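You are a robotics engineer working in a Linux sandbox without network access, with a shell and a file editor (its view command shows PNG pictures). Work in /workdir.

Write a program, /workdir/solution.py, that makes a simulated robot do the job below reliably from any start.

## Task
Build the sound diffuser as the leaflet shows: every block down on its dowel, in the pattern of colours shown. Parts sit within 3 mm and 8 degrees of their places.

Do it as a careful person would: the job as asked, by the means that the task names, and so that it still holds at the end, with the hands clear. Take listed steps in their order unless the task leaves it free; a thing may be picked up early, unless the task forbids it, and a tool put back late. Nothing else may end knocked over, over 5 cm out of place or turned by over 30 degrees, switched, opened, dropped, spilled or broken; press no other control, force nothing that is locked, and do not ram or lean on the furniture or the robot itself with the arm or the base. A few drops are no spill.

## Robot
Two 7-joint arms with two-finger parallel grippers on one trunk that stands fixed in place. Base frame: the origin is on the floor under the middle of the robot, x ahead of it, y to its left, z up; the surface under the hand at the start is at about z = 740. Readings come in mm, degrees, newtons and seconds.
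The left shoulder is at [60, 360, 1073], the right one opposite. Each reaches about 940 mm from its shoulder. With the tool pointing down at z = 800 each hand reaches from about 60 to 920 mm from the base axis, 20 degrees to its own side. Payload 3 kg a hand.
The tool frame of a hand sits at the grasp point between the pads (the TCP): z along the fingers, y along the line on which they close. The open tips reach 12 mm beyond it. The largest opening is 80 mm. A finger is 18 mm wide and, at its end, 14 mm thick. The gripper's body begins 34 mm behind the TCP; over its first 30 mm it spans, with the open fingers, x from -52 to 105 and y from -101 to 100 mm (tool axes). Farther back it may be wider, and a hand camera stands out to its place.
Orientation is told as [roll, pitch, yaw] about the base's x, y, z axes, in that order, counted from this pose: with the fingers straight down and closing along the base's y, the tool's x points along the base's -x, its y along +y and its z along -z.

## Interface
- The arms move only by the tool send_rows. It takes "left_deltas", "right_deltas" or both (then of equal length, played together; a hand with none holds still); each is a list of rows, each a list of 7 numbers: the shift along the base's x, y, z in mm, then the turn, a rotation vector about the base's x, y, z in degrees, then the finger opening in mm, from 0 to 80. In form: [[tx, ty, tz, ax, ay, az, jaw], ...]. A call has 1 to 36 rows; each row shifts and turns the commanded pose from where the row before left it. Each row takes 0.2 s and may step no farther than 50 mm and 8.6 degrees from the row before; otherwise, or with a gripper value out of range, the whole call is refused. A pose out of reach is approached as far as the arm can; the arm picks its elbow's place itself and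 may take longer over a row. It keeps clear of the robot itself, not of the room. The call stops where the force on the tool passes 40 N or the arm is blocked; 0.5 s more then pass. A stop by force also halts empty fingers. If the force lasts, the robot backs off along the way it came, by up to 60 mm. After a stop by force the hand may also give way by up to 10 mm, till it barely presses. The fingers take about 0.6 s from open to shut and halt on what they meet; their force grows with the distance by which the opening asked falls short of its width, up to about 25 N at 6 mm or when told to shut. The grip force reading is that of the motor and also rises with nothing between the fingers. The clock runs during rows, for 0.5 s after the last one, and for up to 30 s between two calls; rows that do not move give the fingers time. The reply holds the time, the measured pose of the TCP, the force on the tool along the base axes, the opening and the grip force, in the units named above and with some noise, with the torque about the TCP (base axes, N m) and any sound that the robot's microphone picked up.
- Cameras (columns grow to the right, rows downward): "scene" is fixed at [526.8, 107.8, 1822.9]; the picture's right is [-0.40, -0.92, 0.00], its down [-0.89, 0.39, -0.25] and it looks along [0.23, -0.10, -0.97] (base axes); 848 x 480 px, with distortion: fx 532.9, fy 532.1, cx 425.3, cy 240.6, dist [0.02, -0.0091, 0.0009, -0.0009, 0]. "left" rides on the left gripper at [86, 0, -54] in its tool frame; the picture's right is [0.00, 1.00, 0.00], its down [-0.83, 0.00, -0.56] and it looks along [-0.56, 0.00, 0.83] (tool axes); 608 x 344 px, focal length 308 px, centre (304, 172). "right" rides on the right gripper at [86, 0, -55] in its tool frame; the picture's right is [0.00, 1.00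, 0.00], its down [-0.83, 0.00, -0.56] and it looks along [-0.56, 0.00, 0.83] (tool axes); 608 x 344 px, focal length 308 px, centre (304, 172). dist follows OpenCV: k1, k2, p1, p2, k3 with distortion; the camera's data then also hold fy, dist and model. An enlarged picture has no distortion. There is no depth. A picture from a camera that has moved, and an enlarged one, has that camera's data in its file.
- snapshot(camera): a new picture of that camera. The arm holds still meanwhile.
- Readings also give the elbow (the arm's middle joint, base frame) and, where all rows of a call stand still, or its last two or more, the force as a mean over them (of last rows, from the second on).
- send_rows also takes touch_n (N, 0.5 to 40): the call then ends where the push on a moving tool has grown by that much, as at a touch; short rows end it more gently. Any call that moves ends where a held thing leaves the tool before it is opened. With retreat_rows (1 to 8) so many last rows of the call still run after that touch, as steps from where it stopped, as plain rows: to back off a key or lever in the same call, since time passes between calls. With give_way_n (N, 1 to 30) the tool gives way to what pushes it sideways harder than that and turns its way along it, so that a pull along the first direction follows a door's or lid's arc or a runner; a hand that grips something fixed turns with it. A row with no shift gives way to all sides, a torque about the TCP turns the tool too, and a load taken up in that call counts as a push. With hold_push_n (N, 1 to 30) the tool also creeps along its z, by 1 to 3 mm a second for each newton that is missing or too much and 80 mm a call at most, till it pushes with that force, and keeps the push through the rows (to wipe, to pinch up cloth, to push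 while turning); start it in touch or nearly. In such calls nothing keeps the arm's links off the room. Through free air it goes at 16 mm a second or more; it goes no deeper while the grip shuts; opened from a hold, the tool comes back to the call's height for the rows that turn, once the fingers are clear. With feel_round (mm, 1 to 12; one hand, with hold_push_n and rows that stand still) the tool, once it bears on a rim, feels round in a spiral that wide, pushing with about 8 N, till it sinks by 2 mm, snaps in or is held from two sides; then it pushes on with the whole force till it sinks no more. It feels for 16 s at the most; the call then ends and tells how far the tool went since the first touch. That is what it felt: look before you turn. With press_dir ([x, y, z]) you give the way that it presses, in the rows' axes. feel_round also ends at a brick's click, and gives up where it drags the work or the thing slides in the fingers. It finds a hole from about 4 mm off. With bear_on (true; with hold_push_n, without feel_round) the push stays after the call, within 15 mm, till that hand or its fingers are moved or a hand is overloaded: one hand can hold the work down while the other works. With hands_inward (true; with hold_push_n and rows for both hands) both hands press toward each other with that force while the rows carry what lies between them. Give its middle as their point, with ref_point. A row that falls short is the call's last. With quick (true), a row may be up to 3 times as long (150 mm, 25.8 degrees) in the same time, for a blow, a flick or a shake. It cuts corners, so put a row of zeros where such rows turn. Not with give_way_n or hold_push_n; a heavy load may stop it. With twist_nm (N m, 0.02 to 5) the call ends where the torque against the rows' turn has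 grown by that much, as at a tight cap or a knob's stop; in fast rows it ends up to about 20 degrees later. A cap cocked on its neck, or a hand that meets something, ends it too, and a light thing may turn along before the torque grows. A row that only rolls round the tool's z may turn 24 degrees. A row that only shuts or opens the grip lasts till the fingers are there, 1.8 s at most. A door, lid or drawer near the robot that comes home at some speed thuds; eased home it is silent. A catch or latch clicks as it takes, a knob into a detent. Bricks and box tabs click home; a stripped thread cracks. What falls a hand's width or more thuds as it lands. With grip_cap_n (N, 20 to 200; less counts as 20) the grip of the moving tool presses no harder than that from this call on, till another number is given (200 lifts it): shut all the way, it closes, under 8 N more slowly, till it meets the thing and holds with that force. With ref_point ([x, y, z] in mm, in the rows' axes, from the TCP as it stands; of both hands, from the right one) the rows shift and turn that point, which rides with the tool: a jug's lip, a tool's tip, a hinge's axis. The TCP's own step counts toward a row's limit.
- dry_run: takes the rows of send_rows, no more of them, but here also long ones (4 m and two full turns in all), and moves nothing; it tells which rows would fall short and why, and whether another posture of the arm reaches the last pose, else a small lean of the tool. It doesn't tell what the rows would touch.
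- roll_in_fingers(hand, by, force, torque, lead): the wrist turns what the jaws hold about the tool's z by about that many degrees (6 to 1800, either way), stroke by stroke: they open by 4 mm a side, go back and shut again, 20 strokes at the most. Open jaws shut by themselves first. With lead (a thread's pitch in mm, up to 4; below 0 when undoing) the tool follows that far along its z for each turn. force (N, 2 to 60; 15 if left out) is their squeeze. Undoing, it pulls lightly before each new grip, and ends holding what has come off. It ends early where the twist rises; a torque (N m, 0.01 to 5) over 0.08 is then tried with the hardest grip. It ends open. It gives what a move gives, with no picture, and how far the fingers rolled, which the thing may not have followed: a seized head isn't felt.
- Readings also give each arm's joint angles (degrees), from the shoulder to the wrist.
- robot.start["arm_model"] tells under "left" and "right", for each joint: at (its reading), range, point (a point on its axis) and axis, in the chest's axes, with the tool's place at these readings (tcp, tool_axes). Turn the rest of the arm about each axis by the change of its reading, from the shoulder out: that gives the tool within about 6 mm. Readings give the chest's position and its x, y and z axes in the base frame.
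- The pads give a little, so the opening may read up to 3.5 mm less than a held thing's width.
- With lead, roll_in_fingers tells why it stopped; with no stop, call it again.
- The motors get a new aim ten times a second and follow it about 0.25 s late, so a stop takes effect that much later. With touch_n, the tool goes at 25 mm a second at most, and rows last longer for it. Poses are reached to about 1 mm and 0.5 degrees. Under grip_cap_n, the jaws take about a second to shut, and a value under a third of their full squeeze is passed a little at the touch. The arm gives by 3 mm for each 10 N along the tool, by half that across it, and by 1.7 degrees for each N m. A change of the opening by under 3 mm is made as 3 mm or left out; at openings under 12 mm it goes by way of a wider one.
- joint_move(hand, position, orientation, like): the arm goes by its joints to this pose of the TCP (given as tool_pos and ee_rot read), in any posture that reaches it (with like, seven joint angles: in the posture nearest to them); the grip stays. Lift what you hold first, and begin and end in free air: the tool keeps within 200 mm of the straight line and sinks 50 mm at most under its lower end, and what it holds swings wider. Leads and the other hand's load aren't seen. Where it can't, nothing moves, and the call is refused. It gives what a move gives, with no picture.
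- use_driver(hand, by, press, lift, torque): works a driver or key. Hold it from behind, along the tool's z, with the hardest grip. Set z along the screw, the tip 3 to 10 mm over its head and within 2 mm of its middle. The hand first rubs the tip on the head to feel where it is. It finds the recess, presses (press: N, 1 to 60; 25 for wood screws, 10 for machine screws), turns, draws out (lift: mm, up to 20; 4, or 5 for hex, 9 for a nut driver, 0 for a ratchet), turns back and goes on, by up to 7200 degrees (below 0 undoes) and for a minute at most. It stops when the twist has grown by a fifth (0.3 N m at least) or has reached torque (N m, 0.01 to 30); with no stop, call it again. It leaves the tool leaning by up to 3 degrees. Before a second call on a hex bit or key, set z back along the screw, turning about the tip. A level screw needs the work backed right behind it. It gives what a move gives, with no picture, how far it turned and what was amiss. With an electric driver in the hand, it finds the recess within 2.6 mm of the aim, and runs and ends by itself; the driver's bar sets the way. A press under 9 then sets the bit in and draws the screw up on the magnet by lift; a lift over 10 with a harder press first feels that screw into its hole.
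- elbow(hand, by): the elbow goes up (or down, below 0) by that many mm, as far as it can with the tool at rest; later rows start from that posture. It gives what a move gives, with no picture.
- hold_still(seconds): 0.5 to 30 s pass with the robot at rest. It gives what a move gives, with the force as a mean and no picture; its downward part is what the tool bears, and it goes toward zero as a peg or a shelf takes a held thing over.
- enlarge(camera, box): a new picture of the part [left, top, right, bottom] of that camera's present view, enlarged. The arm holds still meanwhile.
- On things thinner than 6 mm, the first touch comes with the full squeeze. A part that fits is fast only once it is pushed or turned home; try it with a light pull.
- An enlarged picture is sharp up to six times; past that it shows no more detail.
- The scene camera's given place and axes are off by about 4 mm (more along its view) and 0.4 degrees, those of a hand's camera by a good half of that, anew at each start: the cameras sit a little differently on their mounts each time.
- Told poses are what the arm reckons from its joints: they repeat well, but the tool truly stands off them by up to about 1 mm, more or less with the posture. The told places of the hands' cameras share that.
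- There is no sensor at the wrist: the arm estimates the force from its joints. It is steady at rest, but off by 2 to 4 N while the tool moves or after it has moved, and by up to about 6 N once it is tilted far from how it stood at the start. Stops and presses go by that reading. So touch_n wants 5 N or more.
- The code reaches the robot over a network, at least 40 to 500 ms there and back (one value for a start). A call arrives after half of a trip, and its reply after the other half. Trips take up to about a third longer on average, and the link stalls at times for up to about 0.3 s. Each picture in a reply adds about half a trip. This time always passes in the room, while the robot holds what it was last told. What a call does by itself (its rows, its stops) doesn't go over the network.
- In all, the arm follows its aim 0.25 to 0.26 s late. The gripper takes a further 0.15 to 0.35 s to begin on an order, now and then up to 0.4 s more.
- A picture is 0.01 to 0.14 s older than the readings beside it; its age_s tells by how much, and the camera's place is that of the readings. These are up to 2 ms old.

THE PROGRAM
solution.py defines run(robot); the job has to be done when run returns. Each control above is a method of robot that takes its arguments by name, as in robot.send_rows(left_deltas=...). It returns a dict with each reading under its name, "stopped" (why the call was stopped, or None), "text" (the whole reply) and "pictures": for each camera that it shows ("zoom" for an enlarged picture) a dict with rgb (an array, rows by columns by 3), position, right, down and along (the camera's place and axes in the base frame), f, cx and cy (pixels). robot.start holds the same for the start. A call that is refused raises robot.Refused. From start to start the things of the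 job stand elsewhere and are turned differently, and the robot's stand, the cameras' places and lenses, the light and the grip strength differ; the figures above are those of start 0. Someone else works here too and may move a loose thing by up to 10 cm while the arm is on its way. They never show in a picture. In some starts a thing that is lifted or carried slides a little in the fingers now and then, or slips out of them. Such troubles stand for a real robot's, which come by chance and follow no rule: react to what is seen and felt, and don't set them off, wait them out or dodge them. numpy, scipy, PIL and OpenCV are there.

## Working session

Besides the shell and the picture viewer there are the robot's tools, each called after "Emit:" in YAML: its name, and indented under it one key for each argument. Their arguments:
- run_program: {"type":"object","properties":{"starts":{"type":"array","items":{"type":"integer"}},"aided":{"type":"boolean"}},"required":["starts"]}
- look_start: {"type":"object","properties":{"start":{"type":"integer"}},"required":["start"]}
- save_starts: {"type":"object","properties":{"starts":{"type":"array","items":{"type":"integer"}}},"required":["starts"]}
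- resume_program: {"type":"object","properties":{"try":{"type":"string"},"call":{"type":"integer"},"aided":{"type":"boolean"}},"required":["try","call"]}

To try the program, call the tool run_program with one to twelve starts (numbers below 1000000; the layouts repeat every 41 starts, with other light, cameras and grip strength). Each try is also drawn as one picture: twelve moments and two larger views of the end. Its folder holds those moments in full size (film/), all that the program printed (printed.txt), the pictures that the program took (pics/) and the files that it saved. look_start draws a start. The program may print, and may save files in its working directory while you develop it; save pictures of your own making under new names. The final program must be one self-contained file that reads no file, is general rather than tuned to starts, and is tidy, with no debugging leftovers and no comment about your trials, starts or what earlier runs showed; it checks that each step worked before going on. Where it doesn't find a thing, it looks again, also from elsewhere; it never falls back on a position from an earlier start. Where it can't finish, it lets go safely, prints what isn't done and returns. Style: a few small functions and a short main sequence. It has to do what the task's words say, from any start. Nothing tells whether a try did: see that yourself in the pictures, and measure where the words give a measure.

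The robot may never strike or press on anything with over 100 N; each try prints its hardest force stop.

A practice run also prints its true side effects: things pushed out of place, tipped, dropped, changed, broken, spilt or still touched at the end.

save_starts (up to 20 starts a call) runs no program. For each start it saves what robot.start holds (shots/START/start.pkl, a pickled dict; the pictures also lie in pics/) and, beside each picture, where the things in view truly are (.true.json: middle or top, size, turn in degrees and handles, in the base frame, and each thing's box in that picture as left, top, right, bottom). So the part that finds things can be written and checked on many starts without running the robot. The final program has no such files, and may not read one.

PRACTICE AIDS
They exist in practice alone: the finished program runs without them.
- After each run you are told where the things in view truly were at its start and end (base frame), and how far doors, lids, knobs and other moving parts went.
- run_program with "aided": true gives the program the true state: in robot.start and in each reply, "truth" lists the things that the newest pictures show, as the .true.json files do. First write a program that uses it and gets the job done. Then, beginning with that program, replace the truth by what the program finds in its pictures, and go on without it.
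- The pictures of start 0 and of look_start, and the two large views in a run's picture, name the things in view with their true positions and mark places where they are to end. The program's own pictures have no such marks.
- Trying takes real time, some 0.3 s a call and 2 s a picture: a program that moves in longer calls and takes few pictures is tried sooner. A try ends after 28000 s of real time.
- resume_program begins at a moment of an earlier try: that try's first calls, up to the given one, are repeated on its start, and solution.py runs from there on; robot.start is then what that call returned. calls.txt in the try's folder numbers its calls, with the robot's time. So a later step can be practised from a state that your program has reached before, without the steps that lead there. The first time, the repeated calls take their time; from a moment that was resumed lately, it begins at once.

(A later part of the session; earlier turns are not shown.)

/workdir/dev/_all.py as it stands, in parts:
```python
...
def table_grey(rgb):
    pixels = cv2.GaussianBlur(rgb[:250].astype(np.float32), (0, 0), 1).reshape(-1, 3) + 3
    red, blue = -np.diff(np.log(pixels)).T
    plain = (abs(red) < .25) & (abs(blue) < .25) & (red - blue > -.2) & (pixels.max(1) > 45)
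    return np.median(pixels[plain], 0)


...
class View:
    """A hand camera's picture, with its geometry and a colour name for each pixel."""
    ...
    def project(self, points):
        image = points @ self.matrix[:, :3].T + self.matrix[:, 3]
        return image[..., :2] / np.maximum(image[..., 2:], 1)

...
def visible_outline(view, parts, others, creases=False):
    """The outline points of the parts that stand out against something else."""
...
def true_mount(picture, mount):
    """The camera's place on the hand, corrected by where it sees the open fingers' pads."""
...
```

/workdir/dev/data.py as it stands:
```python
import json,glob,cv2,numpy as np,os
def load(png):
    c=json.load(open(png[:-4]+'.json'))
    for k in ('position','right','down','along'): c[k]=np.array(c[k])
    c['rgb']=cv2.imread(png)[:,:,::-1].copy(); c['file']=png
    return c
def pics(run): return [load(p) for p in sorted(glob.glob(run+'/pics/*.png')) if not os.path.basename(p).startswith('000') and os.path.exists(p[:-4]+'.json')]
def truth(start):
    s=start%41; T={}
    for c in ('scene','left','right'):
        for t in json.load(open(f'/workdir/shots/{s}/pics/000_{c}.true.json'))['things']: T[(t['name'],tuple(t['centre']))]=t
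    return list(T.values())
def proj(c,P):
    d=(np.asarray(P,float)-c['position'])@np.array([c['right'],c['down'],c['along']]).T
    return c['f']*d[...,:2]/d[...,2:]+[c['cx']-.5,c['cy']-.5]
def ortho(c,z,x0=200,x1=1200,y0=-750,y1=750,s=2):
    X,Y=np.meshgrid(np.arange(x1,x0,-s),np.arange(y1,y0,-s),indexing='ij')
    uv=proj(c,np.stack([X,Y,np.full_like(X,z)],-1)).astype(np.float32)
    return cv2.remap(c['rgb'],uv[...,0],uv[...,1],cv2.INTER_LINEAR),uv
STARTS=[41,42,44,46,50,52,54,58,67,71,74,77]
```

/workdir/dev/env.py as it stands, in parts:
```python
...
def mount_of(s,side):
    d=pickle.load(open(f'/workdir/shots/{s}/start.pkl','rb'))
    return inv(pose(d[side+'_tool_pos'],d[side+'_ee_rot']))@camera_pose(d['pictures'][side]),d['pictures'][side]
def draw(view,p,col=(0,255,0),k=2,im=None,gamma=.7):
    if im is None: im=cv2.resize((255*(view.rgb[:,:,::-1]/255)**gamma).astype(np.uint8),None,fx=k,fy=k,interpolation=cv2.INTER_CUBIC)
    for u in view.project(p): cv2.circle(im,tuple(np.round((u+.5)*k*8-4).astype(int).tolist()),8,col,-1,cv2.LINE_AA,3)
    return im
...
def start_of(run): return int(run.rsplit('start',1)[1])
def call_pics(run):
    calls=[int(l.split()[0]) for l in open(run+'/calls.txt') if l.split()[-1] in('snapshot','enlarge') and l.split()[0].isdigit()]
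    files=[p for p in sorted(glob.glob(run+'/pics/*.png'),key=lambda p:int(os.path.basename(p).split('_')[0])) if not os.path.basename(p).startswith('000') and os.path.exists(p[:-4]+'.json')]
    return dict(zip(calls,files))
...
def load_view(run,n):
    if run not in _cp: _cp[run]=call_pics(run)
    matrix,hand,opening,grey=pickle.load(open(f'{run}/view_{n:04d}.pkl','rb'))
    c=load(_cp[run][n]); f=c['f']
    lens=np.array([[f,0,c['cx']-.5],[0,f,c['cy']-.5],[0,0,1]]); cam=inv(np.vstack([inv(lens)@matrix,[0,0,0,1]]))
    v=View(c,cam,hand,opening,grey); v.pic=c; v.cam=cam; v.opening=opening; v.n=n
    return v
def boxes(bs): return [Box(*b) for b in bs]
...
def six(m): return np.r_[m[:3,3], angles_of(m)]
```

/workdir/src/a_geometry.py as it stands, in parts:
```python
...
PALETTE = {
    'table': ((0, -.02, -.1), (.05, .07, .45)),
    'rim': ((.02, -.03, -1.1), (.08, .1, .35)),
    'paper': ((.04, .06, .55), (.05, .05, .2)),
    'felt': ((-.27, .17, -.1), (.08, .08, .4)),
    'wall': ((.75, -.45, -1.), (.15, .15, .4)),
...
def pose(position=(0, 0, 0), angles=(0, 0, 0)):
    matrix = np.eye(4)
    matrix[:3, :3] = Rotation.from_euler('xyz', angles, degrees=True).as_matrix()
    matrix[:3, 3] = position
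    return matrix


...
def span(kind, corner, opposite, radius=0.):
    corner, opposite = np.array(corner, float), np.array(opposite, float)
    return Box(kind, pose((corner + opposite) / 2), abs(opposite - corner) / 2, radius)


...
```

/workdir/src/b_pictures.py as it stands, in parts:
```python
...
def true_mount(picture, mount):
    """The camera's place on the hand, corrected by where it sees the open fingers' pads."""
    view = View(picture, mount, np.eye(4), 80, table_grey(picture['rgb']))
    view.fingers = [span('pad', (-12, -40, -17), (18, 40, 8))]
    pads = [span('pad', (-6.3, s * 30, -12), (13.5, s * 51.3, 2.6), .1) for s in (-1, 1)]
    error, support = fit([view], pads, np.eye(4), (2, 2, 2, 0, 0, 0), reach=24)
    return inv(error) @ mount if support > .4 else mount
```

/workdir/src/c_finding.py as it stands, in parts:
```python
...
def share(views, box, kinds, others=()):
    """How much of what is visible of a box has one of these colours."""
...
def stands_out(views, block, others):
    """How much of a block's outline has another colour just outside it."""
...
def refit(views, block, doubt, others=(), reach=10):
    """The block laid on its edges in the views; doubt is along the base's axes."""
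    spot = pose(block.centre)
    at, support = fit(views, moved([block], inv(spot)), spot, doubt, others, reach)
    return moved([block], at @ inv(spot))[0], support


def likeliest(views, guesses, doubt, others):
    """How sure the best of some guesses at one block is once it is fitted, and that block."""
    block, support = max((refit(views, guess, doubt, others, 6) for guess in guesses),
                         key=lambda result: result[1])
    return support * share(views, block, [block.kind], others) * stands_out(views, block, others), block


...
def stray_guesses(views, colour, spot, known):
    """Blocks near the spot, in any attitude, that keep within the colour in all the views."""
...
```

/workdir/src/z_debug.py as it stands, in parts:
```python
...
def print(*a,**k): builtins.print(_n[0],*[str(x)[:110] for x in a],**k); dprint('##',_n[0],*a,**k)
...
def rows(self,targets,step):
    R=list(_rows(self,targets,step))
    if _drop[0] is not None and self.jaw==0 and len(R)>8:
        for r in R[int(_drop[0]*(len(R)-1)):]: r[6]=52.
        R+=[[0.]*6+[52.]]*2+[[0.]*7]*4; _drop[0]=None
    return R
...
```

```bash
cd /workdir; for s in 3 4 6; do echo == $s; grep "^SETTLE" runs/015_start$s/log.txt | awk '{printf "%s/%s/%s ",$3,$4,$5}'; echo; grep "^SEATED" runs/015_start$s/log.txt | cut -c8- | awk '{$1=substr($1,1,2); print}' | sed 's/\[[^]]*\] //' | tr '\n' ';'; echo; done; grep -v "^   fit" runs/015_start5/log.txt | cut -c1-220 | head -60
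```

```text
== 3
1/True/1.4 1/True/0.3 1/True/0.2 5/True/0.9 1/True/0.3 1/True/0.1 1/True/-0.4 5/True/-0.1 1/True/-0.2 1/True/0.4 5/True/-1.1 2/True/-0.4 1/True/-1.5 1/True/0.2 2/True/-0.2 2/True/0.2 2/True/0.1 2/True/-0.3 
bl [-0.6 -0.9 -1.8] 0.78 0.78 True;cr [ 0.2 -1.6 -2.2] 1.00 0.96 True;br [ 0.2 0.2 -1.7] 0.77 0.76 True;or [ 0.4 -0.6 -1.8] 0.79 0.69 True;br [ 0.5 0.3 -1.8] 0.70 0.88 True;cr [ 0.4 0.4 -2. ] 0.92 0.97 True;or [ 0.1 -1.1 -1.6] 0.84 0.46 True;br [ 0.3 -1.4 -1.9] 0.66 0.78 True;bl [ 1. 0.4 -2.1] 0.72 0.69 True;cr [ 0.6 0.5 -4.8] 0.64 0.85 True;or [ 0.4 0.1 -3.2] 0.72 0.59 True;bl [ 0.1 0. -1.7] 0.74 0.81 True;cr [ 1.1 -0.3 -2.1] 0.82 0.98 True;or [ 0.7 -0.7 -2.7] 0.76 0.96 True;cr [ 1.1 0.3 -2.8] 0.89 0.96 True;bl [ 0.6 -0.8 -2.1] 0.68 0.85 True;br [ 0.3 0.3 -1.6] 0.55 0.82 True;or [ 1.1 0.7 -2.7] 0.80 0.69 True;
== 4
1/True/0.6 1/True/1.0 1/True/0.5 1/True/0.1 1/True/0.4 1/True/0.5 1/True/0.1 1/True/0.2 1/True/0.1 1/True/0.9 1/True/-0.4 1/True/0.3 1/True/-0.3 2/True/0.1 2/True/-0.5 2/True/-1.5 2/True/-1.1 2/True/-0.1 
bl [ 0.5 0.5 -1.1] 0.80 0.74 True;cr [0. 0. 0.] 0.00 0.82 True;br [-0.2 0.3 -1.2] 0.84 0.76 True;or [ 0.2 -1.6 -1.7] 0.84 0.99 True;br [ 0.1 -0.4 -1.4] 0.78 0.77 True;cr [ 0.2 -1.1 -3.1] 0.87 0.89 True;or [ 0.4 0.6 -2. ] 0.80 0.99 True;br [-0.3 0.4 -2.3] 0.75 0.73 True;bl [-0. -0.2 -1.8] 0.87 0.78 True;cr [ 0.1 0.1 -3.2] 0.77 0.53 True;or [ 0.7 -0.4 -2.3] 0.82 0.72 True;bl [ 0.1 -0.8 -1.8] 0.64 0.75 True;cr [ 0.5 0.6 -2.3] 0.96 0.89 True;or [ 0.6 -0.1 -1.7] 0.72 0.99 True;cr [ 0.7 0. -2.2] 0.88 0.78 True;bl [-0.2 -0.1 -1.5] 0.78 0.76 True;br [-0.3 -0.9 -1. ] 0.57 0.65 True;or [-0.6 -1. -2. ] 0.76 0.94 True;
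== 6
1/True/0.7 1/True/1.1 1/True/0.8 1/True/0.4 1/True/0.1 1/True/0.2 1/True/0.6 1/True/0.0 1/True/0.8 1/True/0.3 1/True/-0.2 1/True/0.2 2/True/-0.0 1/True/-0.4 2/True/-2.6 2/True/0.0 2/True/-1.6 2/True/-1.3 
bl [ 0. 0. -1.5] 0.70 0.66 True;cr [0. 0. 0.] 0.00 0.90 True;br [ 0.4 -0.1 -1.7] 0.80 0.77 True;or [ 0.7 -0.4 -2. ] 0.78 0.93 True;br [ 0.7 -0.3 -2. ] 0.83 0.69 True;cr [-0. -0.4 -1.5] 0.75 0.84 True;or [-0.3 0.2 -1.4] 0.78 0.91 True;br [-0.4 -0.1 -1.4] 0.53 0.81 True;bl [-0.1 -0.4 -1.7] 0.75 0.71 True;cr [ 0.1 -0.7 -2.6] 0.64 0.52 True;or [-0.2 -0.7 -1.3] 0.82 0.56 True;bl [ 0.4 -1. -1.7] 0.79 0.79 True;cr [ 0.2 0.1 -2.2] 1.00 1.00 True;or [ 0.6 -0. -2.3] 0.68 0.97 True;cr [ 0.1 0.1 -2.3] 0.84 0.60 True;bl [ 0.4 -0.1 -1.5] 0.86 0.69 True;br [ 0.3 -0.7 -1.4] 0.72 0.65 True;or [ 0.1 -1.3 -2.2] 0.84 0.85 True;
br 0.76 [ 749 -436]; br 0.39 [763 303]; br 0.67 [ 769 -369]; br 0.40 [775 127]; bl 0.68 [ 770 -284]; bl 0.54 [752 389]; bl 0.64 [ 655 -456]; bl 0.38 [658 243]; or 0.66 [ 596 -429]; or 0.56 [ 671 -283]; or 0.53 [ 662 -384
SURVEY 26 18 0
PULL [ 667.1   -39.24  740.      0.      0.   -157.56] [-45  24   0] []
  mv 29 r t81 [604.8   4.7 808.5   0.2   0.   22.8] err [-0.  -0.4  0. ] F [1.4, -2.1, -0.5] w 28.2  
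  mv 31 r t85 [605.1   5.3 767.8   0.2   0.   22.8] err [ 0.   0.3 -0.7] F [1.2, -1.4, 1.2] w 28.2  
  mv 33 r t89 [560.4  28.9 767.8  -0.2  -0.1  22.9] err [ 0.2 -0.2  0. ] F [2.9, -0.9, 0.4] w 9.9  
PLAN 36 right cream [ 398. -367.  755.] -> (0, 5) [546. -95. 770.] lean 0>0 grip [0. 9.] 0>0 score 10.4 wall 1000
  mv 39 r t102 [ 398.8 -367.6  803.5    0.1    0.2   77.9] err [ 0.9 -0.1 -0.5] F [0.1, -2.4, 0.8] w 49.8  
## 40 Setback: a cream block is not where it was.
br 0.76 [ 749 -435]; br 0.70 [ 769 -368]; br 0.49 [774 126]; br 0.44 [764 303]; bl 0.60 [ 769 -284]; bl 0.61 [ 656 -457]; bl 0.49 [751 389]; bl 0.30 [656 242]; or 0.49 [ 595 -426]; or 0.41 [ 672 -283]; or 0.51 [ 663 -387
STRAY 73 blue [657. 237. 770.] 6 bl 0.37 [658 243]; (array([658., 243., 792.,   1.,  -0., -63.]), 'lean 1', 'hole 0.00 -0.58') 3s

STRAY 85 orange [630. 327. 770.] 6 or 0.38 [633 326]; (array([ 633.,  326.,  779.,    2.,    5., -140.]), 'lean 6', 'hole 0.00 -0.78') 3s
  mv 91 r t213 [ 277.  -426.1  905.1   -0.2    7.   -20.7] err [44.   2.9  0.1] F [2.6, 0.1, -1.7] w 79.8  ['right hand out of reach, approached as far as the arm can: row 4 (row 4: joint 2, 4 at its end (1 is at the sho
## 91 Setback: the right arm fell short.
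br 0.73 [ 749 -435]; br 0.67 [ 769 -368]; br 0.47 [775 126]; br 0.53 [753 303]; bl 0.53 [ 770 -284]; bl 0.61 [ 656 -457]; bl 0.50 [751 389]; or 0.46 [ 595 -426]; or 0.44 [ 671 -283]; or 0.38 [ 661 -383]; or 0.45 [665 390
STRAY 124 brown [765. 309. 752.] 6 br 0.32 [760 303]; None 4s

STRAY 125 brown [ 468. -690.  779.] 8 br 0.00 [ 449 -720]; None 2s
  mv 130 r t314 [ 283.5 -427.   905.9   -0.2    5.4  -14.7] err [32.5  2.   0.9] F [0.8, -1.6, -0.8] w 79.8  ['right hand out of reach, approached as far as the arm can: row 5 (row 5: joint 2, 4 at its end (1 is at the s
## 130 Setback: the right arm fell short.
br 0.80 [ 749 -435]; br 0.61 [ 768 -368]; br 0.43 [774 128]; bl 0.56 [ 769 -283]; bl 0.57 [ 655 -456]; bl 0.46 [752 389]; or 0.57 [ 595 -429]; or 0.44 [ 670 -283]; or 0.51 [ 662 -387]; or 0.43 [665 390]; cr 0.98 [419 300
STRAY 163 brown [756. 309. 752.] 6 br 0.28 [761 302]; None 4s
  mv 169 r t399 [ 283.5 -426.8  905.6   -0.3    5.4  -14.9] err [32.5  2.2  0.6] F [0.2, -0.4, -0.3] w 79.8  ['right hand out of reach, approached as far as the arm can: row 5 (row 5: joint 2, 4 at its end (1 is at the s
## 169 Setback: the right arm fell short.
br 0.77 [ 749 -436]; br 0.69 [ 769 -369]; br 0.47 [774 126]; bl 0.56 [ 769 -284]; bl 0.63 [ 656 -456]; bl 0.41 [751 388]; or 0.53 [ 595 -426]; or 0.42 [ 672 -283]; or 0.52 [ 663 -387]; or 0.51 [665 390]; cr 0.92 [419 300
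STRAY 202 brown [765. 309. 752.] 6 br 0.30 [761 302]; None 3s
  mv 208 r t495 [ 283.7 -427.3  904.9   -0.1    5.2  -14.8] err [32.7  1.7 -0.1] F [0.9, -1.3, -1.3] w 79.8  ['right hand out of reach, approached as far as the arm can: row 5 (row 5: joint 2, 4 at its end (1 is at the s
## 208 Setback: the right arm fell short.
br 0.80 [ 750 -435]; br 0.68 [ 769 -368]; br 0.53 [773 126]; bl 0.47 [ 771 -284]; bl 0.59 [ 656 -456]; bl 0.49 [751 389]; or 0.42 [ 595 -426]; or 0.43 [ 671 -283]; or 0.34 [ 661 -383]; or 0.43 [665 390]; cr 0.52 [419 300
STRAY 241 brown [765. 309. 752.] 6 br 0.28 [761 305]; None 2s

STRAY 244 brown [ 900. -195.  770.] 9 br 0.10 [ 907 -188]; None 2s

STRAY 244 brown [900. -42. 788.] 8 br 0.14 [906 -24]; None 1s

STRAY 257 blue [657. 237. 752.] 6 bl 0.34 [657 243]; None 2s

STRAY 258 blue [ 900. -177.  770.] 8 bl 0.19 [ 902 -182]; None 2s

STRAY 270 blue [ 459. -240.  752.] 6 bl 0.00 [ 480 -241]; None 3s

STRAY 284 orange [ 657. -384.  752.] 7 or 0.73 [ 662 -384]; (array([ 662., -384.,  775.,    1.,    1., -172.]), 'lean 1', 'hole 0.00 -0.16') 3s

STRAY 297 orange [630. 327. 770.] 6 or 0.39 [633 327]; (array([633., 327., 780.,   3.,  -5., -50.]), 'lean 5', 'hole 0.00 -0.90') 3s
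  mv 303 r t708 [ 276.1 -426.3  905.1   -0.2    6.9  -20.7] err [43.1  2.7  0.1] F [-1.2, -1.0, -1.2] w 79.8  ['right hand out of reach, approached as far as the arm can: row 4 (row 4: joint 2, 4 at its end (1 is at the 
## 303 Setback: the right arm fell short.
## 305 Not done. Cells (row, column) without their block: [(0, 0), (0, 1), (0, 2), (0, 3), (0, 4), (0, 5), (1, 0), (1, 1), (1, 2), (1, 3), (1, 4), (1, 5), (2, 0), (2, 1), (2, 2), (2, 3), (2, 4), (2, 5)]
## 305 wall 212 cpu 158
```

```bash
cd /workdir && cat > dev/t_lab.py <<'E'
exec(open('/workdir/dev/env.py').read())
run=sys.argv[1]; rows=[]
COL={'table':(128,128,128),'rim':(0,0,0),'paper':(255,255,255),'felt':(0,160,0),'wall':(120,0,120),'brass':(0,255,255),'cream':(170,220,240),'orange':(0,120,255),'blue':(255,100,0),'brown':(20,50,110),'plywood':(90,200,150)}
for n in sys.argv[2:]:
    v=load_view(run,int(n)); lab=np.zeros((*v.labels.shape,3),np.uint8)+np.uint8((255,0,255))
    for i,k in enumerate(PALETTE): lab[v.labels==i]=COL[k]
    rows.append(np.hstack([v.pic['rgb'][:,:,::-1],lab])); print(n,v.grey)
cv2.imwrite('/workdir/view/a.png',np.vstack(rows))
E
ls runs/015_start5/view_00[0-8]* | tr '\n' ' '; python3 dev/t_lab.py runs/015_start5 4 8 12 2>&1 | tail -5
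```

```text
runs/015_start5/view_0005.pkl runs/015_start5/view_0007.pkl runs/015_start5/view_0009.pkl runs/015_start5/view_0011.pkl runs/015_start5/view_0016.pkl runs/015_start5/view_0018.pkl runs/015_start5/view_0020.pkl runs/015_start5/view_0022.pkl runs/015_start5/view_0025.pkl runs/015_start5/view_0026.pkl runs/015_start5/view_0028.pkl runs/015_start5/view_0030.pkl runs/015_start5/view_0036.pkl runs/015_start5/view_0038.pkl runs/015_start5/view_0040.pkl runs/015_start5/view_0045.pkl runs/015_start5/view_0047.pkl runs/015_start5/view_0049.pkl runs/015_start5/view_0051.pkl runs/015_start5/view_0054.pkl runs/015_start5/view_0056.pkl runs/015_start5/view_0058.pkl runs/015_start5/view_0060.pkl runs/015_start5/view_0063.pkl runs/015_start5/view_0065.pkl runs/015_start5/view_0067.pkl runs/015_start5/view_0069.pkl runs/015_start5/view_0071.pkl runs/015_start5/view_0073.pkl runs/015_start5/view_0075.pkl runs/015_start5/view_0077.pkl runs/015_start5/view_0079.pkl runs/015_start5/view_0081.pkl runs/015_start5/view_0083.pkl runs/015_start5/view_0085.pkl runs/015_start5/view_0088.pkl Traceback (most recent call last):
  File "/workdir/dev/t_lab.py", line 5, in <module>
    v=load_view(run,int(n)); lab=np.zeros((*v.labels.shape,3),np.uint8)+np.uint8((255,0,255))
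  File "<string>", line 38, in load_view
FileNotFoundError: [Errno 2] No such file or directory: 'runs/015_start5/view_0004.pkl'
```

```bash
cd /workdir && python3 dev/t_lab.py runs/015_start5 7 65 20 2>&1 | tail -5
```

```text
7 [102.1  100.13  95.62]
65 [102.1  100.13  95.62]
20 [127.26 118.34 110.65]
```

View /workdir/view/a.png

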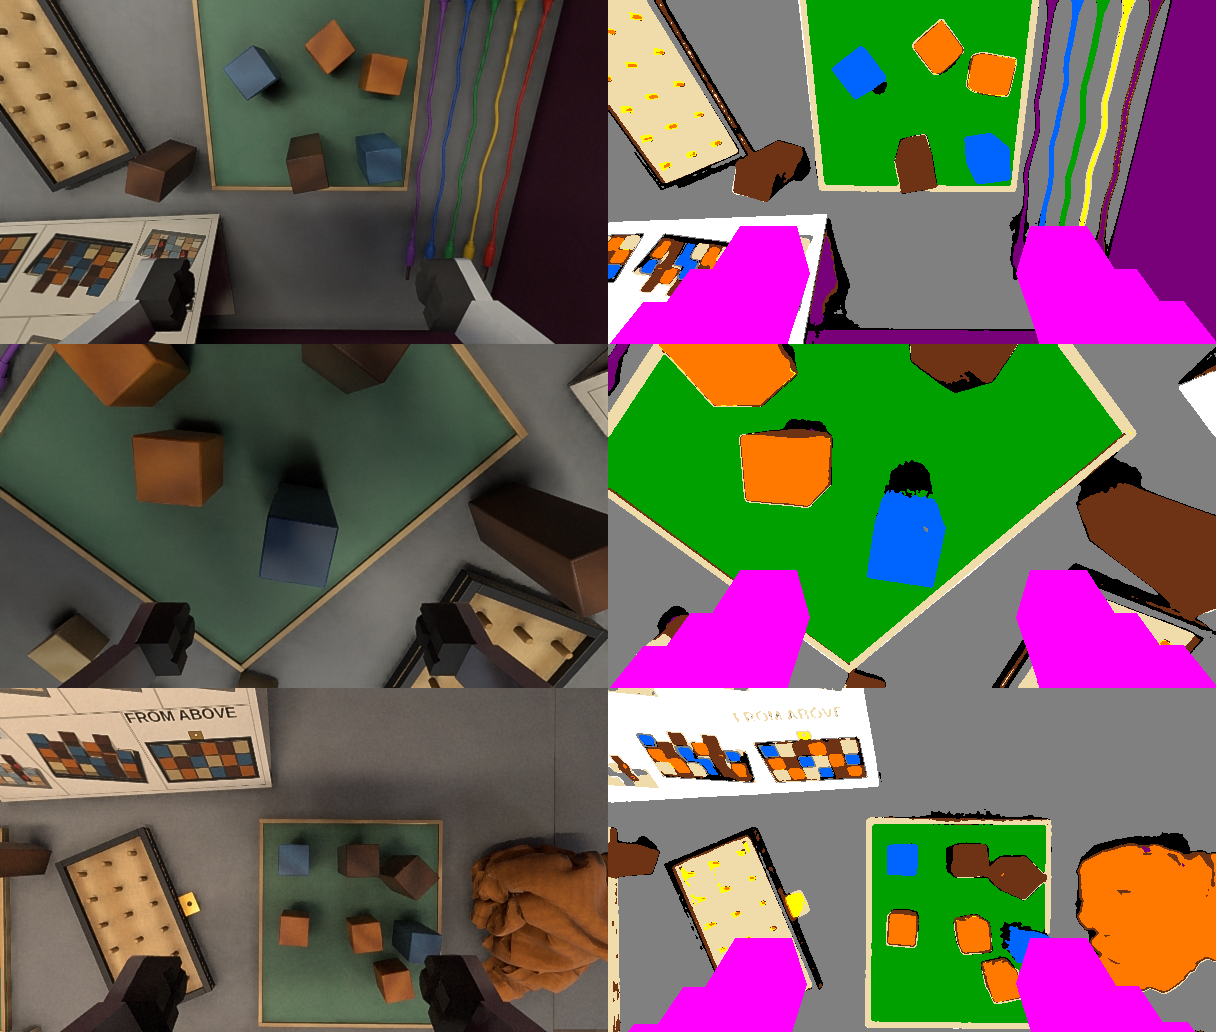

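```bash
cd /workdir && grep "fit.*pad" runs/01[45]*/log.txt; grep "fit" runs/015_start5/log.txt | head; cat > dev/t_stray.py <<'E'
exec(open('/workdir/dev/env.py').read())
run=sys.argv[1]; n=int(sys.argv[2])
ns,colour,spot,known=pickle.load(open(f'{run}/stray_{n:04d}.pkl','rb')); known=boxes(known)
views=[load_view(run,k) for k in ns]
g=stray_guesses(views,colour,spot,known)
s,b=likeliest(views,g,(2,2,2,5,5,5),known)
_,sup=refit(views,b,(1,1,1,1,1,1),known,4)
print(ns,colour,spot,'sure %.2f'%s,six(b.at),'support %.2f share %.2f out %.2f'%(sup,share(views,b,[colour],known),stands_out(views,b,known)))
ims=[]
for v in views[:6]:
    p,_=visible_outline(v,[b],known); im=draw(v,p,(0,255,0),k=3) if len(p) else draw(v,np.zeros((0,3)),k=3)
    c=v.project(b.centre)*3; x=int(np.clip(c[0]-200,0,1824-400)); y=int(np.clip(c[1]-200,0,1032-400)); ims.append(im[y:y+400,x:x+400])
    print(v.n,'%.2f'%refit([v],b,(1,1,1,1,1,1),known,4)[1],end='; ')
while len(ims)<6: ims.append(ims[0]*0)
cv2.imwrite('/workdir/view/a.png',np.vstack([np.hstack(ims[:3]),np.hstack(ims[3:6])]))
E
python3 dev/t_stray.py runs/015_start5 73
```

```text
runs/014_start2/log.txt:   fit 4 pad [-3.28 -1.84  0.73  0.    0.    0.  ] 0.92
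runs/014_start2/log.txt:   fit 15 pad [-1.86 -2.57 -1.03  0.    0.    0.  ] 0.97
runs/014_start3/log.txt:   fit 4 pad [ 4.72  0.77 -3.37  0.    0.    0.  ] 0.94
runs/014_start3/log.txt:   fit 15 pad [ 0.86  0.86 -0.57  0.    0.    0.  ] 0.88
runs/015_start3/log.txt:   fit 4 pad [ 4.75  0.77 -3.34  0.    0.    0.  ] 0.92
runs/015_start3/log.txt:   fit 15 pad [ 0.55  0.66 -0.73  0.    0.    0.  ] 0.88
runs/015_start4/log.txt:   fit 4 pad [-0.51  1.44 -0.91  0.    0.    0.  ] 1.00
runs/015_start4/log.txt:   fit 15 pad [1.1  0.9  1.03 0.   0.   0.  ] 0.96
runs/015_start5/log.txt:   fit 4 pad [-2.95  0.98 -5.09  0.    0.    0.  ] 0.47
runs/015_start5/log.txt:   fit 15 pad [ 1.61 -0.87  1.67  0.    0.    0.  ] 0.96
runs/015_start6/log.txt:   fit 4 pad [ 1.72  1.4  -1.61  0.    0.    0.  ] 0.69
runs/015_start6/log.txt:   fit 15 pad [0.6  1.62 1.41 0.   0.   0.  ] 0.94
   fit 4 pad [-2.95  0.98 -5.09  0.    0.    0.  ] 0.47
   fit 15 pad [ 1.61 -0.87  1.67  0.    0.    0.  ] 0.96
   fit 28 floor [-0.88  2.21  0.    0.    0.    0.27] 0.97
   fit 30 floor [-0.14  0.25  0.    0.    0.   -0.05] 0.82
   fit 36 floor [-0.67 -0.52  0.    0.    0.    0.51] 0.95
   fit 38 cream [ 0.18 -0.47 -2.03  0.    0.   -0.26] 0.96
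   fit 40 cream [ 2.37 -1.62  0.65  0.    0.    2.08] 0.09
[63, 65, 67, 69, 71, 73] blue [657. 237. 770.] sure 0.37 [ 657.53  242.7   792.15 -179.04   -0.49  -62.91] support 0.38 share 0.98 out 0.97
63 0.69; 65 0.30; 67 0.72; 69 0.54; 71 0.74; 73 0.63; 
```

View /workdir/view/a.png

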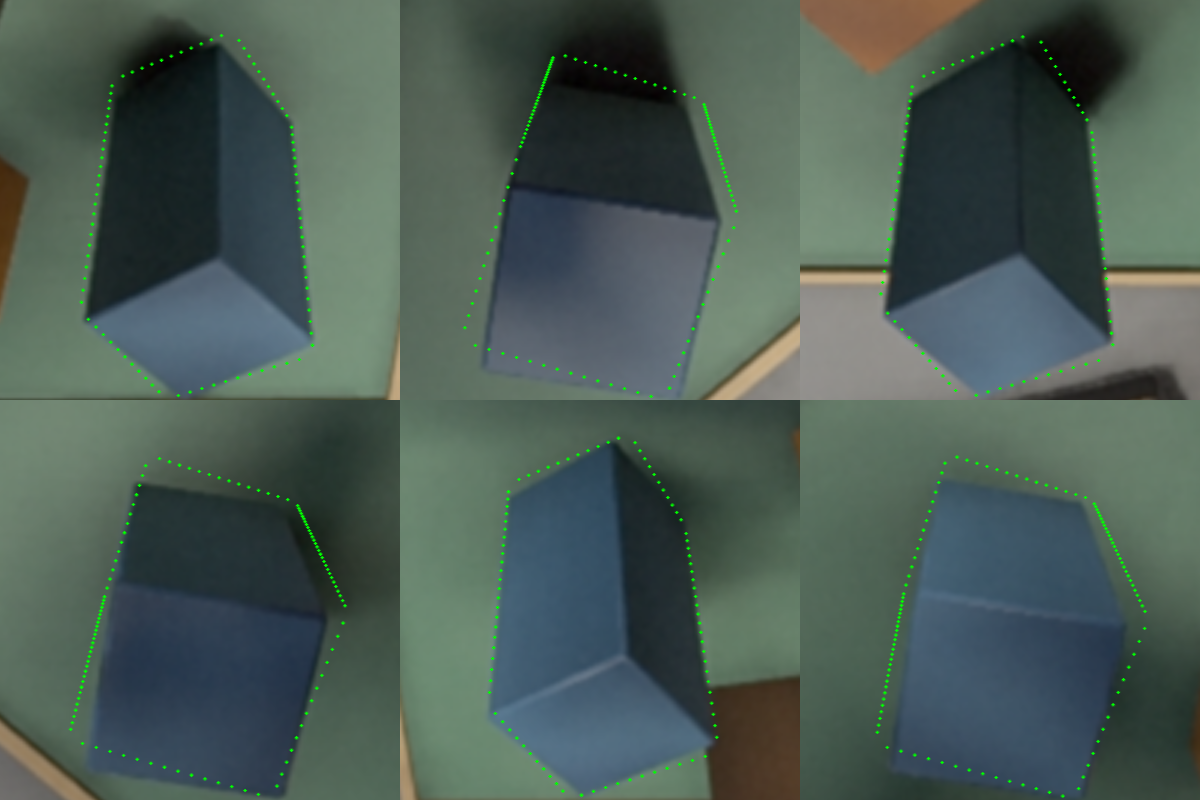

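```bash
cd /workdir && cat > dev/t_pad.py <<'E'
exec(open('/workdir/dev/env.py').read())
ims=[]
for run,n in zip(sys.argv[1::2],sys.argv[2::2]):
    c=load(call_pics(run)[int(n)]); side='left' if 'left' in c['file'] else 'right'
    nominal,_=mount_of(start_of(run),side)
    m=true_mount(c,nominal); print(six(nominal),six(m))
    view=View(c,m,np.eye(4),80,table_grey(c['rgb']))
    view.fingers=[span('pad', (-12, -40, -17), (18, 40, 8))]
    pads = [span('pad', (-6.3, s * 30, -12), (13.5, s * 51.3, 2.6), .1) for s in (-1, 1)]
    p,_=visible_outline(view,pads,[]); ims.append(draw(view,p,k=2,gamma=.5)[370:])
cv2.imwrite('/workdir/view/a.png',np.vstack(ims))
E
python3 dev/t_pad.py runs/015_start5 4 runs/015_start6 4 runs/015_start5 15
```

```text
[-86.1    0.3   53.6  145.85  -0.1   89.97] [-90.04  -0.5   58.68 145.85  -0.1   89.97]
[-86.21  -0.24  53.55 145.88   0.06  90.1 ] [-88.64  -1.51  55.23 145.88   0.06  90.1 ]
[-85.8   -0.9   55.45 145.84  -0.12  90.01] [-87.79   0.06  53.05 145.84  -0.12  90.01]
```

View /workdir/view/a.png

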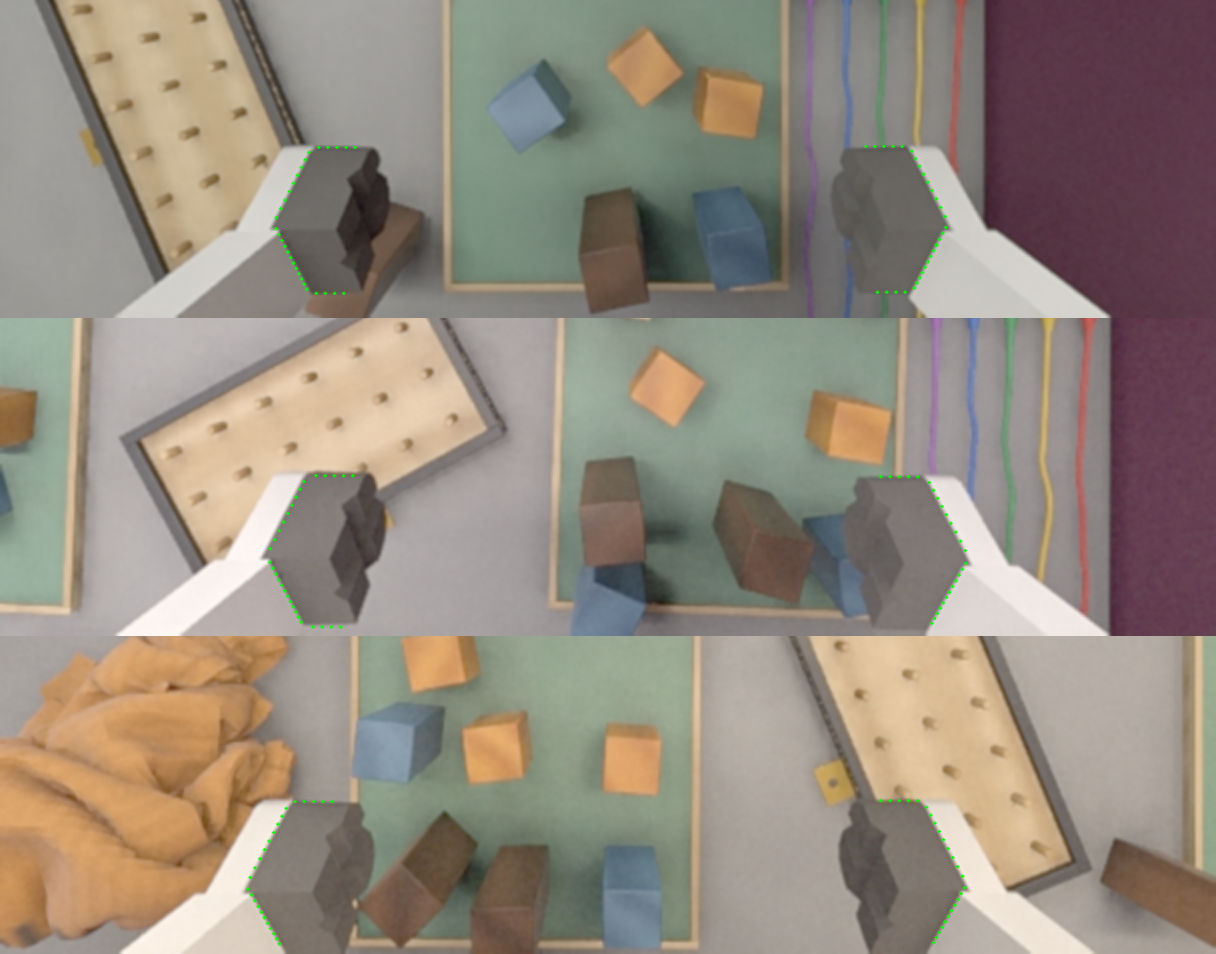

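```bash
cd /workdir && python3 - <<'E'
f='src/b_pictures.py'
s=open(f).read()
a=s.index("    error, support = fit([view], pads")
s=s[:a]+'''    guesses = [pose(depth * mount[:3, 2]) for depth in range(-9, 10, 3)]
    error, support = max((fit([view], pads, guess, (2, 2, 2, 0, 0, 0), reach=24) for guess in guesses),
                         key=lambda result: result[1])
    require(support > .6, 'the fingers do not show clearly')
    return inv(error) @ mount
'''
open(f,'w').write(s)
E
cat > dev/t_pads.py <<'E'
exec(open('/workdir/dev/env.py').read())
_fit=fit; S=[]
def fit(*a,**k):
    r=_fit(*a,**k); S.append((r[1],r[0][:3,3])); return r
def require(c,t): pass
out=[]
def one(name,c,nominal):
    S.clear(); m=true_mount(c,nominal); best=max(S,key=lambda r:r[0])
    agree=sum(norm(p-best[1])<.6 for _,p in S); wrong=max([s for s,p in S if norm(p-best[1])>1.5]+[0])
    e=(inv(nominal)@m)[:3,3]; out.append(e)
    if best[0]<.85 or agree<4 or wrong>.6: print(name,e,'%.2f'%best[0],agree,'wrong %.2f'%wrong)
for s in range(40):
    for side in ('left','right'):
        nominal,c=mount_of(s,side); one((s,side),c,nominal)
for run in sorted(glob.glob('runs/01[45]*')):
    for l in open(run+'/log.txt'):
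        if ' pad ' in l:
            c=load(call_pics(run)[int(l.split()[1])]); side='left' if 'left' in c['file'] else 'right'
            one((run,side),c,mount_of(start_of(run),side)[0])
out=np.array(out); print(out.mean(0),out.std(0),abs(out).max(0))
E
time python3 dev/t_pads.py
```

```text
(0, 'left') [-0.21  0.12 -0.98] 0.97 6 wrong 0.64
(1, 'left') [ 1.64  0.27 -1.72] 0.90 4 wrong 0.63
(2, 'left') [2.26 2.81 2.32] 0.91 4 wrong 0.70
(2, 'right') [2.85 1.87 0.74] 0.89 5 wrong 0.74
(3, 'left') [-0.16 -1.45 -5.22] 0.98 5 wrong 0.66
(4, 'right') [-1.04 -1.95 -0.22] 0.96 5 wrong 0.80
(5, 'left') [-0.81 -0.33 -6.38] 0.84 3 wrong 0.49
(5, 'right') [ 0.98 -2.97  0.87] 0.96 5 wrong 0.65
(6, 'left') [-1.23 -0.97 -2.63] 0.85 4 wrong 0.71
(7, 'right') [-0.44 -1.96  0.32] 0.98 5 wrong 0.67
(8, 'left') [-1.77 -3.11 -8.37] 0.97 2 wrong 0.63
(8, 'right') [-1.42 -0.12  1.98] 0.88 4 wrong 0.65
(9, 'right') [ 1.04 -2.03  5.09] 0.80 5 wrong 0.47
(10, 'left') [-1.95 -0.59 -2.65] 0.98 4 wrong 0.70
(10, 'right') [ 1.25 -0.24 -1.28] 0.96 5 wrong 0.70
(11, 'left') [-0.47  0.28 -5.48] 0.72 4 wrong 0.63
(12, 'left') [-1.22 -1.64 -0.29] 1.00 6 wrong 0.80
(13, 'right') [ 1.15 -0.67  0.17] 0.90 5 wrong 0.61
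(14, 'right') [ 3.99 -0.91  3.28] 0.92 4 wrong 0.66
(15, 'left') [-3.56  3.33  2.14] 0.88 3 wrong 0.63
(16, 'left') [-0.55 -0.51 -1.37] 0.67 7 wrong 0.00
(18, 'left') [0.22 0.14 1.05] 0.98 5 wrong 0.73
(19, 'right') [-1.88  1.81 -1.73] 0.86 5 wrong 0.63
(20, 'left') [ 1.07 -1.26  1.24] 0.98 6 wrong 0.74
(20, 'right') [ 1.67 -1.02  3.53] 0.96 5 wrong 0.62
(23, 'left') [-1.49 -1.25 -0.68] 0.98 5 wrong 0.64
(23, 'right') [ 3.13 -0.81 -1.97] 0.96 4 wrong 0.61
(24, 'left') [0.98 2.02 2.53] 0.89 4 wrong 0.70
(24, 'right') [1.54 0.35 3.53] 0.98 4 wrong 0.66
(25, 'right') [-0.82 -2.08  3.35] 0.94 4 wrong 0.80
(26, 'right') [ 0.58 -0.26  0.69] 0.98 4 wrong 0.64
(27, 'left') [ 2.39  0.59 -6.08] 0.95 3 wrong 0.63
(29, 'left') [ 1.61 -0.57 -0.68] 0.95 4 wrong 0.61
(29, 'right') [ 0.89 -0.81  3.11] 0.98 5 wrong 0.77
(31, 'left') [ 2.32 -0.22  3.44] 0.79 4 wrong 0.54
(31, 'right') [-2.57 -0.51  0.48] 0.95 5 wrong 0.74
(32, 'left') [-0.44 -1.17  1.11] 0.94 4 wrong 0.75
(32, 'right') [ 1.25 -2.38 -0.45] 0.71 3 wrong 0.37
(33, 'left') [-0.25 -2.89  5.74] 1.00 3 wrong 0.44
(35, 'left') [0.74 2.74 3.06] 0.93 4 wrong 0.70
(35, 'right') [0.07 1.18 2.75] 0.98 6 wrong 0.66
(36, 'right') [3.2  2.22 0.43] 0.97 4 wrong 0.73
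(37, 'left') [-0.53  0.54  1.31] 1.00 4 wrong 0.82
(39, 'left') [-3.92  1.15  1.  ] 0.97 3 wrong 0.58
(39, 'right') [-2.24 -0.93 -3.62] 0.94 5 wrong 0.76
('runs/014_start2', 'left') [2.23 2.91 2.36] 0.92 4 wrong 0.72
('runs/014_start2', 'right') [2.82 1.85 0.73] 0.97 5 wrong 0.74
('runs/014_start3', 'right') [-0.66 -0.34 -0.69] 0.88 6 wrong 0.60
('runs/015_start3', 'right') [-0.66 -0.33 -0.69] 0.88 6 wrong 0.63
('runs/015_start4', 'left') [-1.79  1.68 -0.4 ] 1.00 5 wrong 0.65
('runs/015_start4', 'right') [-1.04 -1.95 -0.23] 0.96 6 wrong 0.75
('runs/015_start5', 'left') [-0.8  -0.4  -6.42] 0.95 4 wrong 0.74
('runs/015_start5', 'right') [ 0.96 -3.    0.87] 0.98 6 wrong 0.71
('runs/015_start6', 'left') [-1.27 -1.06 -2.74] 0.77 5 wrong 0.70
('runs/015_start6', 'right') [-1.77 -1.67  0.51] 0.94 5 wrong 0.61
[ 0.   -0.07 -0.18] [1.55 1.62 2.83] [3.99 3.63 8.37]
real	0m45.652s
user	0m43.341s
sys	0m2.330s
```

```bash
cd /workdir && grep -v "^   fit\|^SEATED\|^SETTLE\|^$" runs/015_start4/log.txt | awk '/^  mv/ && !/left the tool|reach|thud|blocked/ {next} {print}' | cut -c1-260 | sed 's/ wall [0-9]*//' | head -70
```

```text
br 0.63 [796 353]; br 0.57 [ 759 -264]; br 0.53 [ 628 -370]; br 0.54 [791 253]; bl 0.81 [760 448]; bl 0.59 [704 266]; bl 0.69 [ 697 -372]; bl 0.61 [ 771 -206]; or 0.98 [ 391 -288]; or 0.72 [624 449]; or 0.42 [686 337]; or 0.61 [ 662 -294]; or 0.50 [ 649 -161];
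SURVEY 30 18 0
PULL [650.81  35.33 740.     0.     0.   -86.41] [0 0 0] []
PLAN 30 left cream [445. 250. 755.] -> (2, 0) [603. 136. 770.] lean 0>0 grip [0. 9.] 0>0 score 10.6
## 35 Setback: a cream block is not where it was.
br 0.53 [796 351]; br 0.76 [ 759 -265]; br 0.56 [792 252]; br 0.64 [ 628 -370]; bl 0.69 [761 449]; bl 0.72 [ 696 -373]; bl 0.49 [ 770 -206]; bl 0.60 [704 264]; or 0.82 [ 392 -288]; or 0.61 [624 448]; or 0.58 [ 662 -294]; or 0.56 [ 650 -162]; or 0.54 [687 337];
STRAY 67 cream [378. 210. 752.] 6 cr 0.67 [381 209]; (array([ 381.,  209.,  753.,   -3.,   -1., -130.]), 'lean 3', 'hole 0.00 -0.95') 2s
SURVEY 67 18 0
PULL [650.65  35.52 740.     0.     0.   -86.36] [0 0 0] []
PLAN 67 left cream [450. -73. 755.] -> (2, 0) [603. 136. 770.] lean 0>0 grip [0. 9.] 0>0 score 10.6
PLAN 82 left cream [381. 209. 755.] -> (0, 1) [689. 104. 770.] lean 0>0 grip [0. 9.] 0>0 score 10.4
PLAN 97 right cream [ 537. -251.  763.] -> (0, 5) [699. -61. 770.] lean 0>0 grip [0. 9.] 0>0 score 10.1
PLAN 113 left cream [557. 475. 763.] -> (2, 2) [610.  57. 770.] lean 0>0 grip [ 0. 12.] 0>0 score 9.1
PLAN 129 left cream [566. 360. 763.] -> (1, 3) [653.  19. 770.] lean 0>0 grip [ 0. 12.] 12>12 score 7.0
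PLAN 144 left orange [624. 449. 776.] -> (2, 1) [608. 100. 782.] lean 0>0 grip [ 0.  18.5] 0>0 score 14.3
PLAN 159 right orange [ 391. -288.  768.] -> (2, 5) [617. -65. 782.] lean 0>0 grip [ 0.  18.5] 0>0 score 14.2
  mv 167 r t362 [ 466.9 -215.9  931.     0.     0.    88. ] err [-150.1 -150.8   -0.2] F [-0.7, 0.0, -0.6] w 15.1 stopped in row 10 (right hand): the held thing left the tool; the comm ['heard: thud']
## 167 Setback: the right arm stopped in row 10 (right hand): the held thing left the tool; the commanded pose is now the measured one.
br 0.53 [796 351]; br 0.76 [ 760 -265]; br 0.55 [792 252]; br 0.62 [ 628 -370]; bl 0.69 [761 448]; bl 0.71 [ 696 -373]; bl 0.60 [ 771 -206]; bl 0.52 [704 264]; or 0.61 [ 661 -294]; or 0.55 [ 648 -160]; or 0.48 [686 338]; 
STRAY 200 orange [ 396. -240.  752.] 6 or 0.82 [ 386 -241]; (array([ 386., -241.,  758., -137.,  -89.,  136.]), 'lean 91', 'hole 0.26 -0.10') 3s
SURVEY 200 12 6
PLAN 200 right orange [ 386. -241.  758.] -> None [ 459. -207.  768.] lean 91>0 grip [-6.  18.5] 49>42 score 3.4
STRAY 224 orange [ 459.  -207.   767.5] 6 or 0.82 [ 459 -207]; (array([ 459., -207.,  765.,   -0.,   -0.,  -91.]), 'lean 0', 'hole 0.00 -1.05') 3s
PLAN 224 right orange [ 459. -207.  768.] -> (2, 5) [615. -69. 782.] lean 0>0 grip [ 0.  18.5] 0>0 score 14.2
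PLAN 239 right orange [ 649. -161.  776.] -> (1, 4) [655. -23. 782.] lean 0>0 grip [ 0.  18.5] 0>0 score 13.7
PLAN 254 left orange [686. 337. 776.] -> (0, 3) [694.  20. 782.] lean 0>0 grip [11.  18.5] 0>0 score 8.1
PLAN 270 right orange [ 662. -294.  776.] -> (1, 0) [646. 143. 782.] lean 0>0 grip [-11.   24.5] 12>12 score -0.2
PLAN 286 left blue [704. 266. 788.] -> (0, 0) [689. 143. 795.] lean 0>0 grip [ 0. 31.] 0>0 score 14.1
PLAN 302 left blue [760. 448. 788.] -> (1, 2) [650.  61. 795.] lean 0>0 grip [ 0. 31.] 0>0 score 14.0
PLAN 317 right blue [ 697. -372.  788.] -> (1, 5) [658. -63. 795.] lean 0>0 grip [ 0. 37.] 12>12 score 8.5
PLAN 333 right brown [ 759. -264.  800.] -> None [ 459. -207.  792.] lean 0>0 grip [ 0.  43.5] 0>0 score 14.5
  mv 340 r t746 [ 660.6 -253.7  979.9   -0.1    0.    91.4] err [200.6 -46.1  -1. ] F [1.0, 0.5, -1.5] w 0.0 stopped in row 9 (right hand): the held thing left the tool; the comma ['heard: thud']
## 340 Setback: the right arm stopped in row 9 (right hand): the held thing left the tool; the commanded pose is now the measured one.
br 0.57 [796 350]; br 0.53 [792 252]; br 0.66 [ 628 -370]; bl 0.69 [ 771 -206]; 
STRAY 371 brown [ 711. -267.  752.] 5 br 0.87 [ 707 -264]; (array([ 707., -264.,  799.,    0.,   -0., -172.]), 'lean 0', 'hole 0.00 -0.01') 2s
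SURVEY 371 5 13
PULL [651.45  40.57 740.     0.     0.   -87.41] [0 0 0] []
PLAN 371 right blue [ 771. -206.  788.] -> (2, 3) [611.  18. 795.] lean 0>0 grip [ 0. 31.] 0>0 score 13.6
PLAN 387 left brown [791. 253. 800.] -> (1, 1) [648. 100. 808.] lean 0>0 grip [ 0.  43.5] 0>0 score 14.0
PLAN 404 right brown [ 628. -370.  800.] -> (2, 4) [616. -24. 808.] lean 0>0 grip [ 0.  43.5] 0>0 score 14.0
  mv 412 r t910 [ 625.3 -350.   981.2    0.1   -0.2   18.9] err [   9.6 -326.2    0.3] F [0.6, 0.0, 0.3] w 0.0 stopped in row 6 (right hand): the held thing left the tool; the comma ['heard: thud']
## 412 Setback: the right arm stopped in row 6 (right hand): the held thing left the tool; the commanded pose is now the measured one.
br 0.57 [796 350]; br 0.61 [ 708 -264]; 
STRAY 445 brown [ 630. -375.  752.] 6 br 0.79 [ 628 -365]; (array([ 628., -365.,  800.,   -0.,    0.,   17.]), 'lean 0', 'hole 0.00 -0.19') 3s
SURVEY 445 3 15
PULL [651.43  35.75 740.     0.     0.   -87.3 ] [0 0 0] []
PLAN 445 right brown [ 628. -365.  800.] -> (2, 4) [613. -28. 808.] lean 0>0 grip [ 0.  43.5] 0>0 score 14.0
PLAN 461 right brown [ 707. -264.  800.] -> (0, 4) [696. -22. 808.] lean 0>0 grip [ 0.  43.5] 0>0 score 13.8
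PLAN 477 left brown [796. 353. 800.] -> (0, 2) [692.  60. 808.] lean 0>0 grip [ 0.  43.5] 0>0 score 13.6
## 504 cpu 171
```

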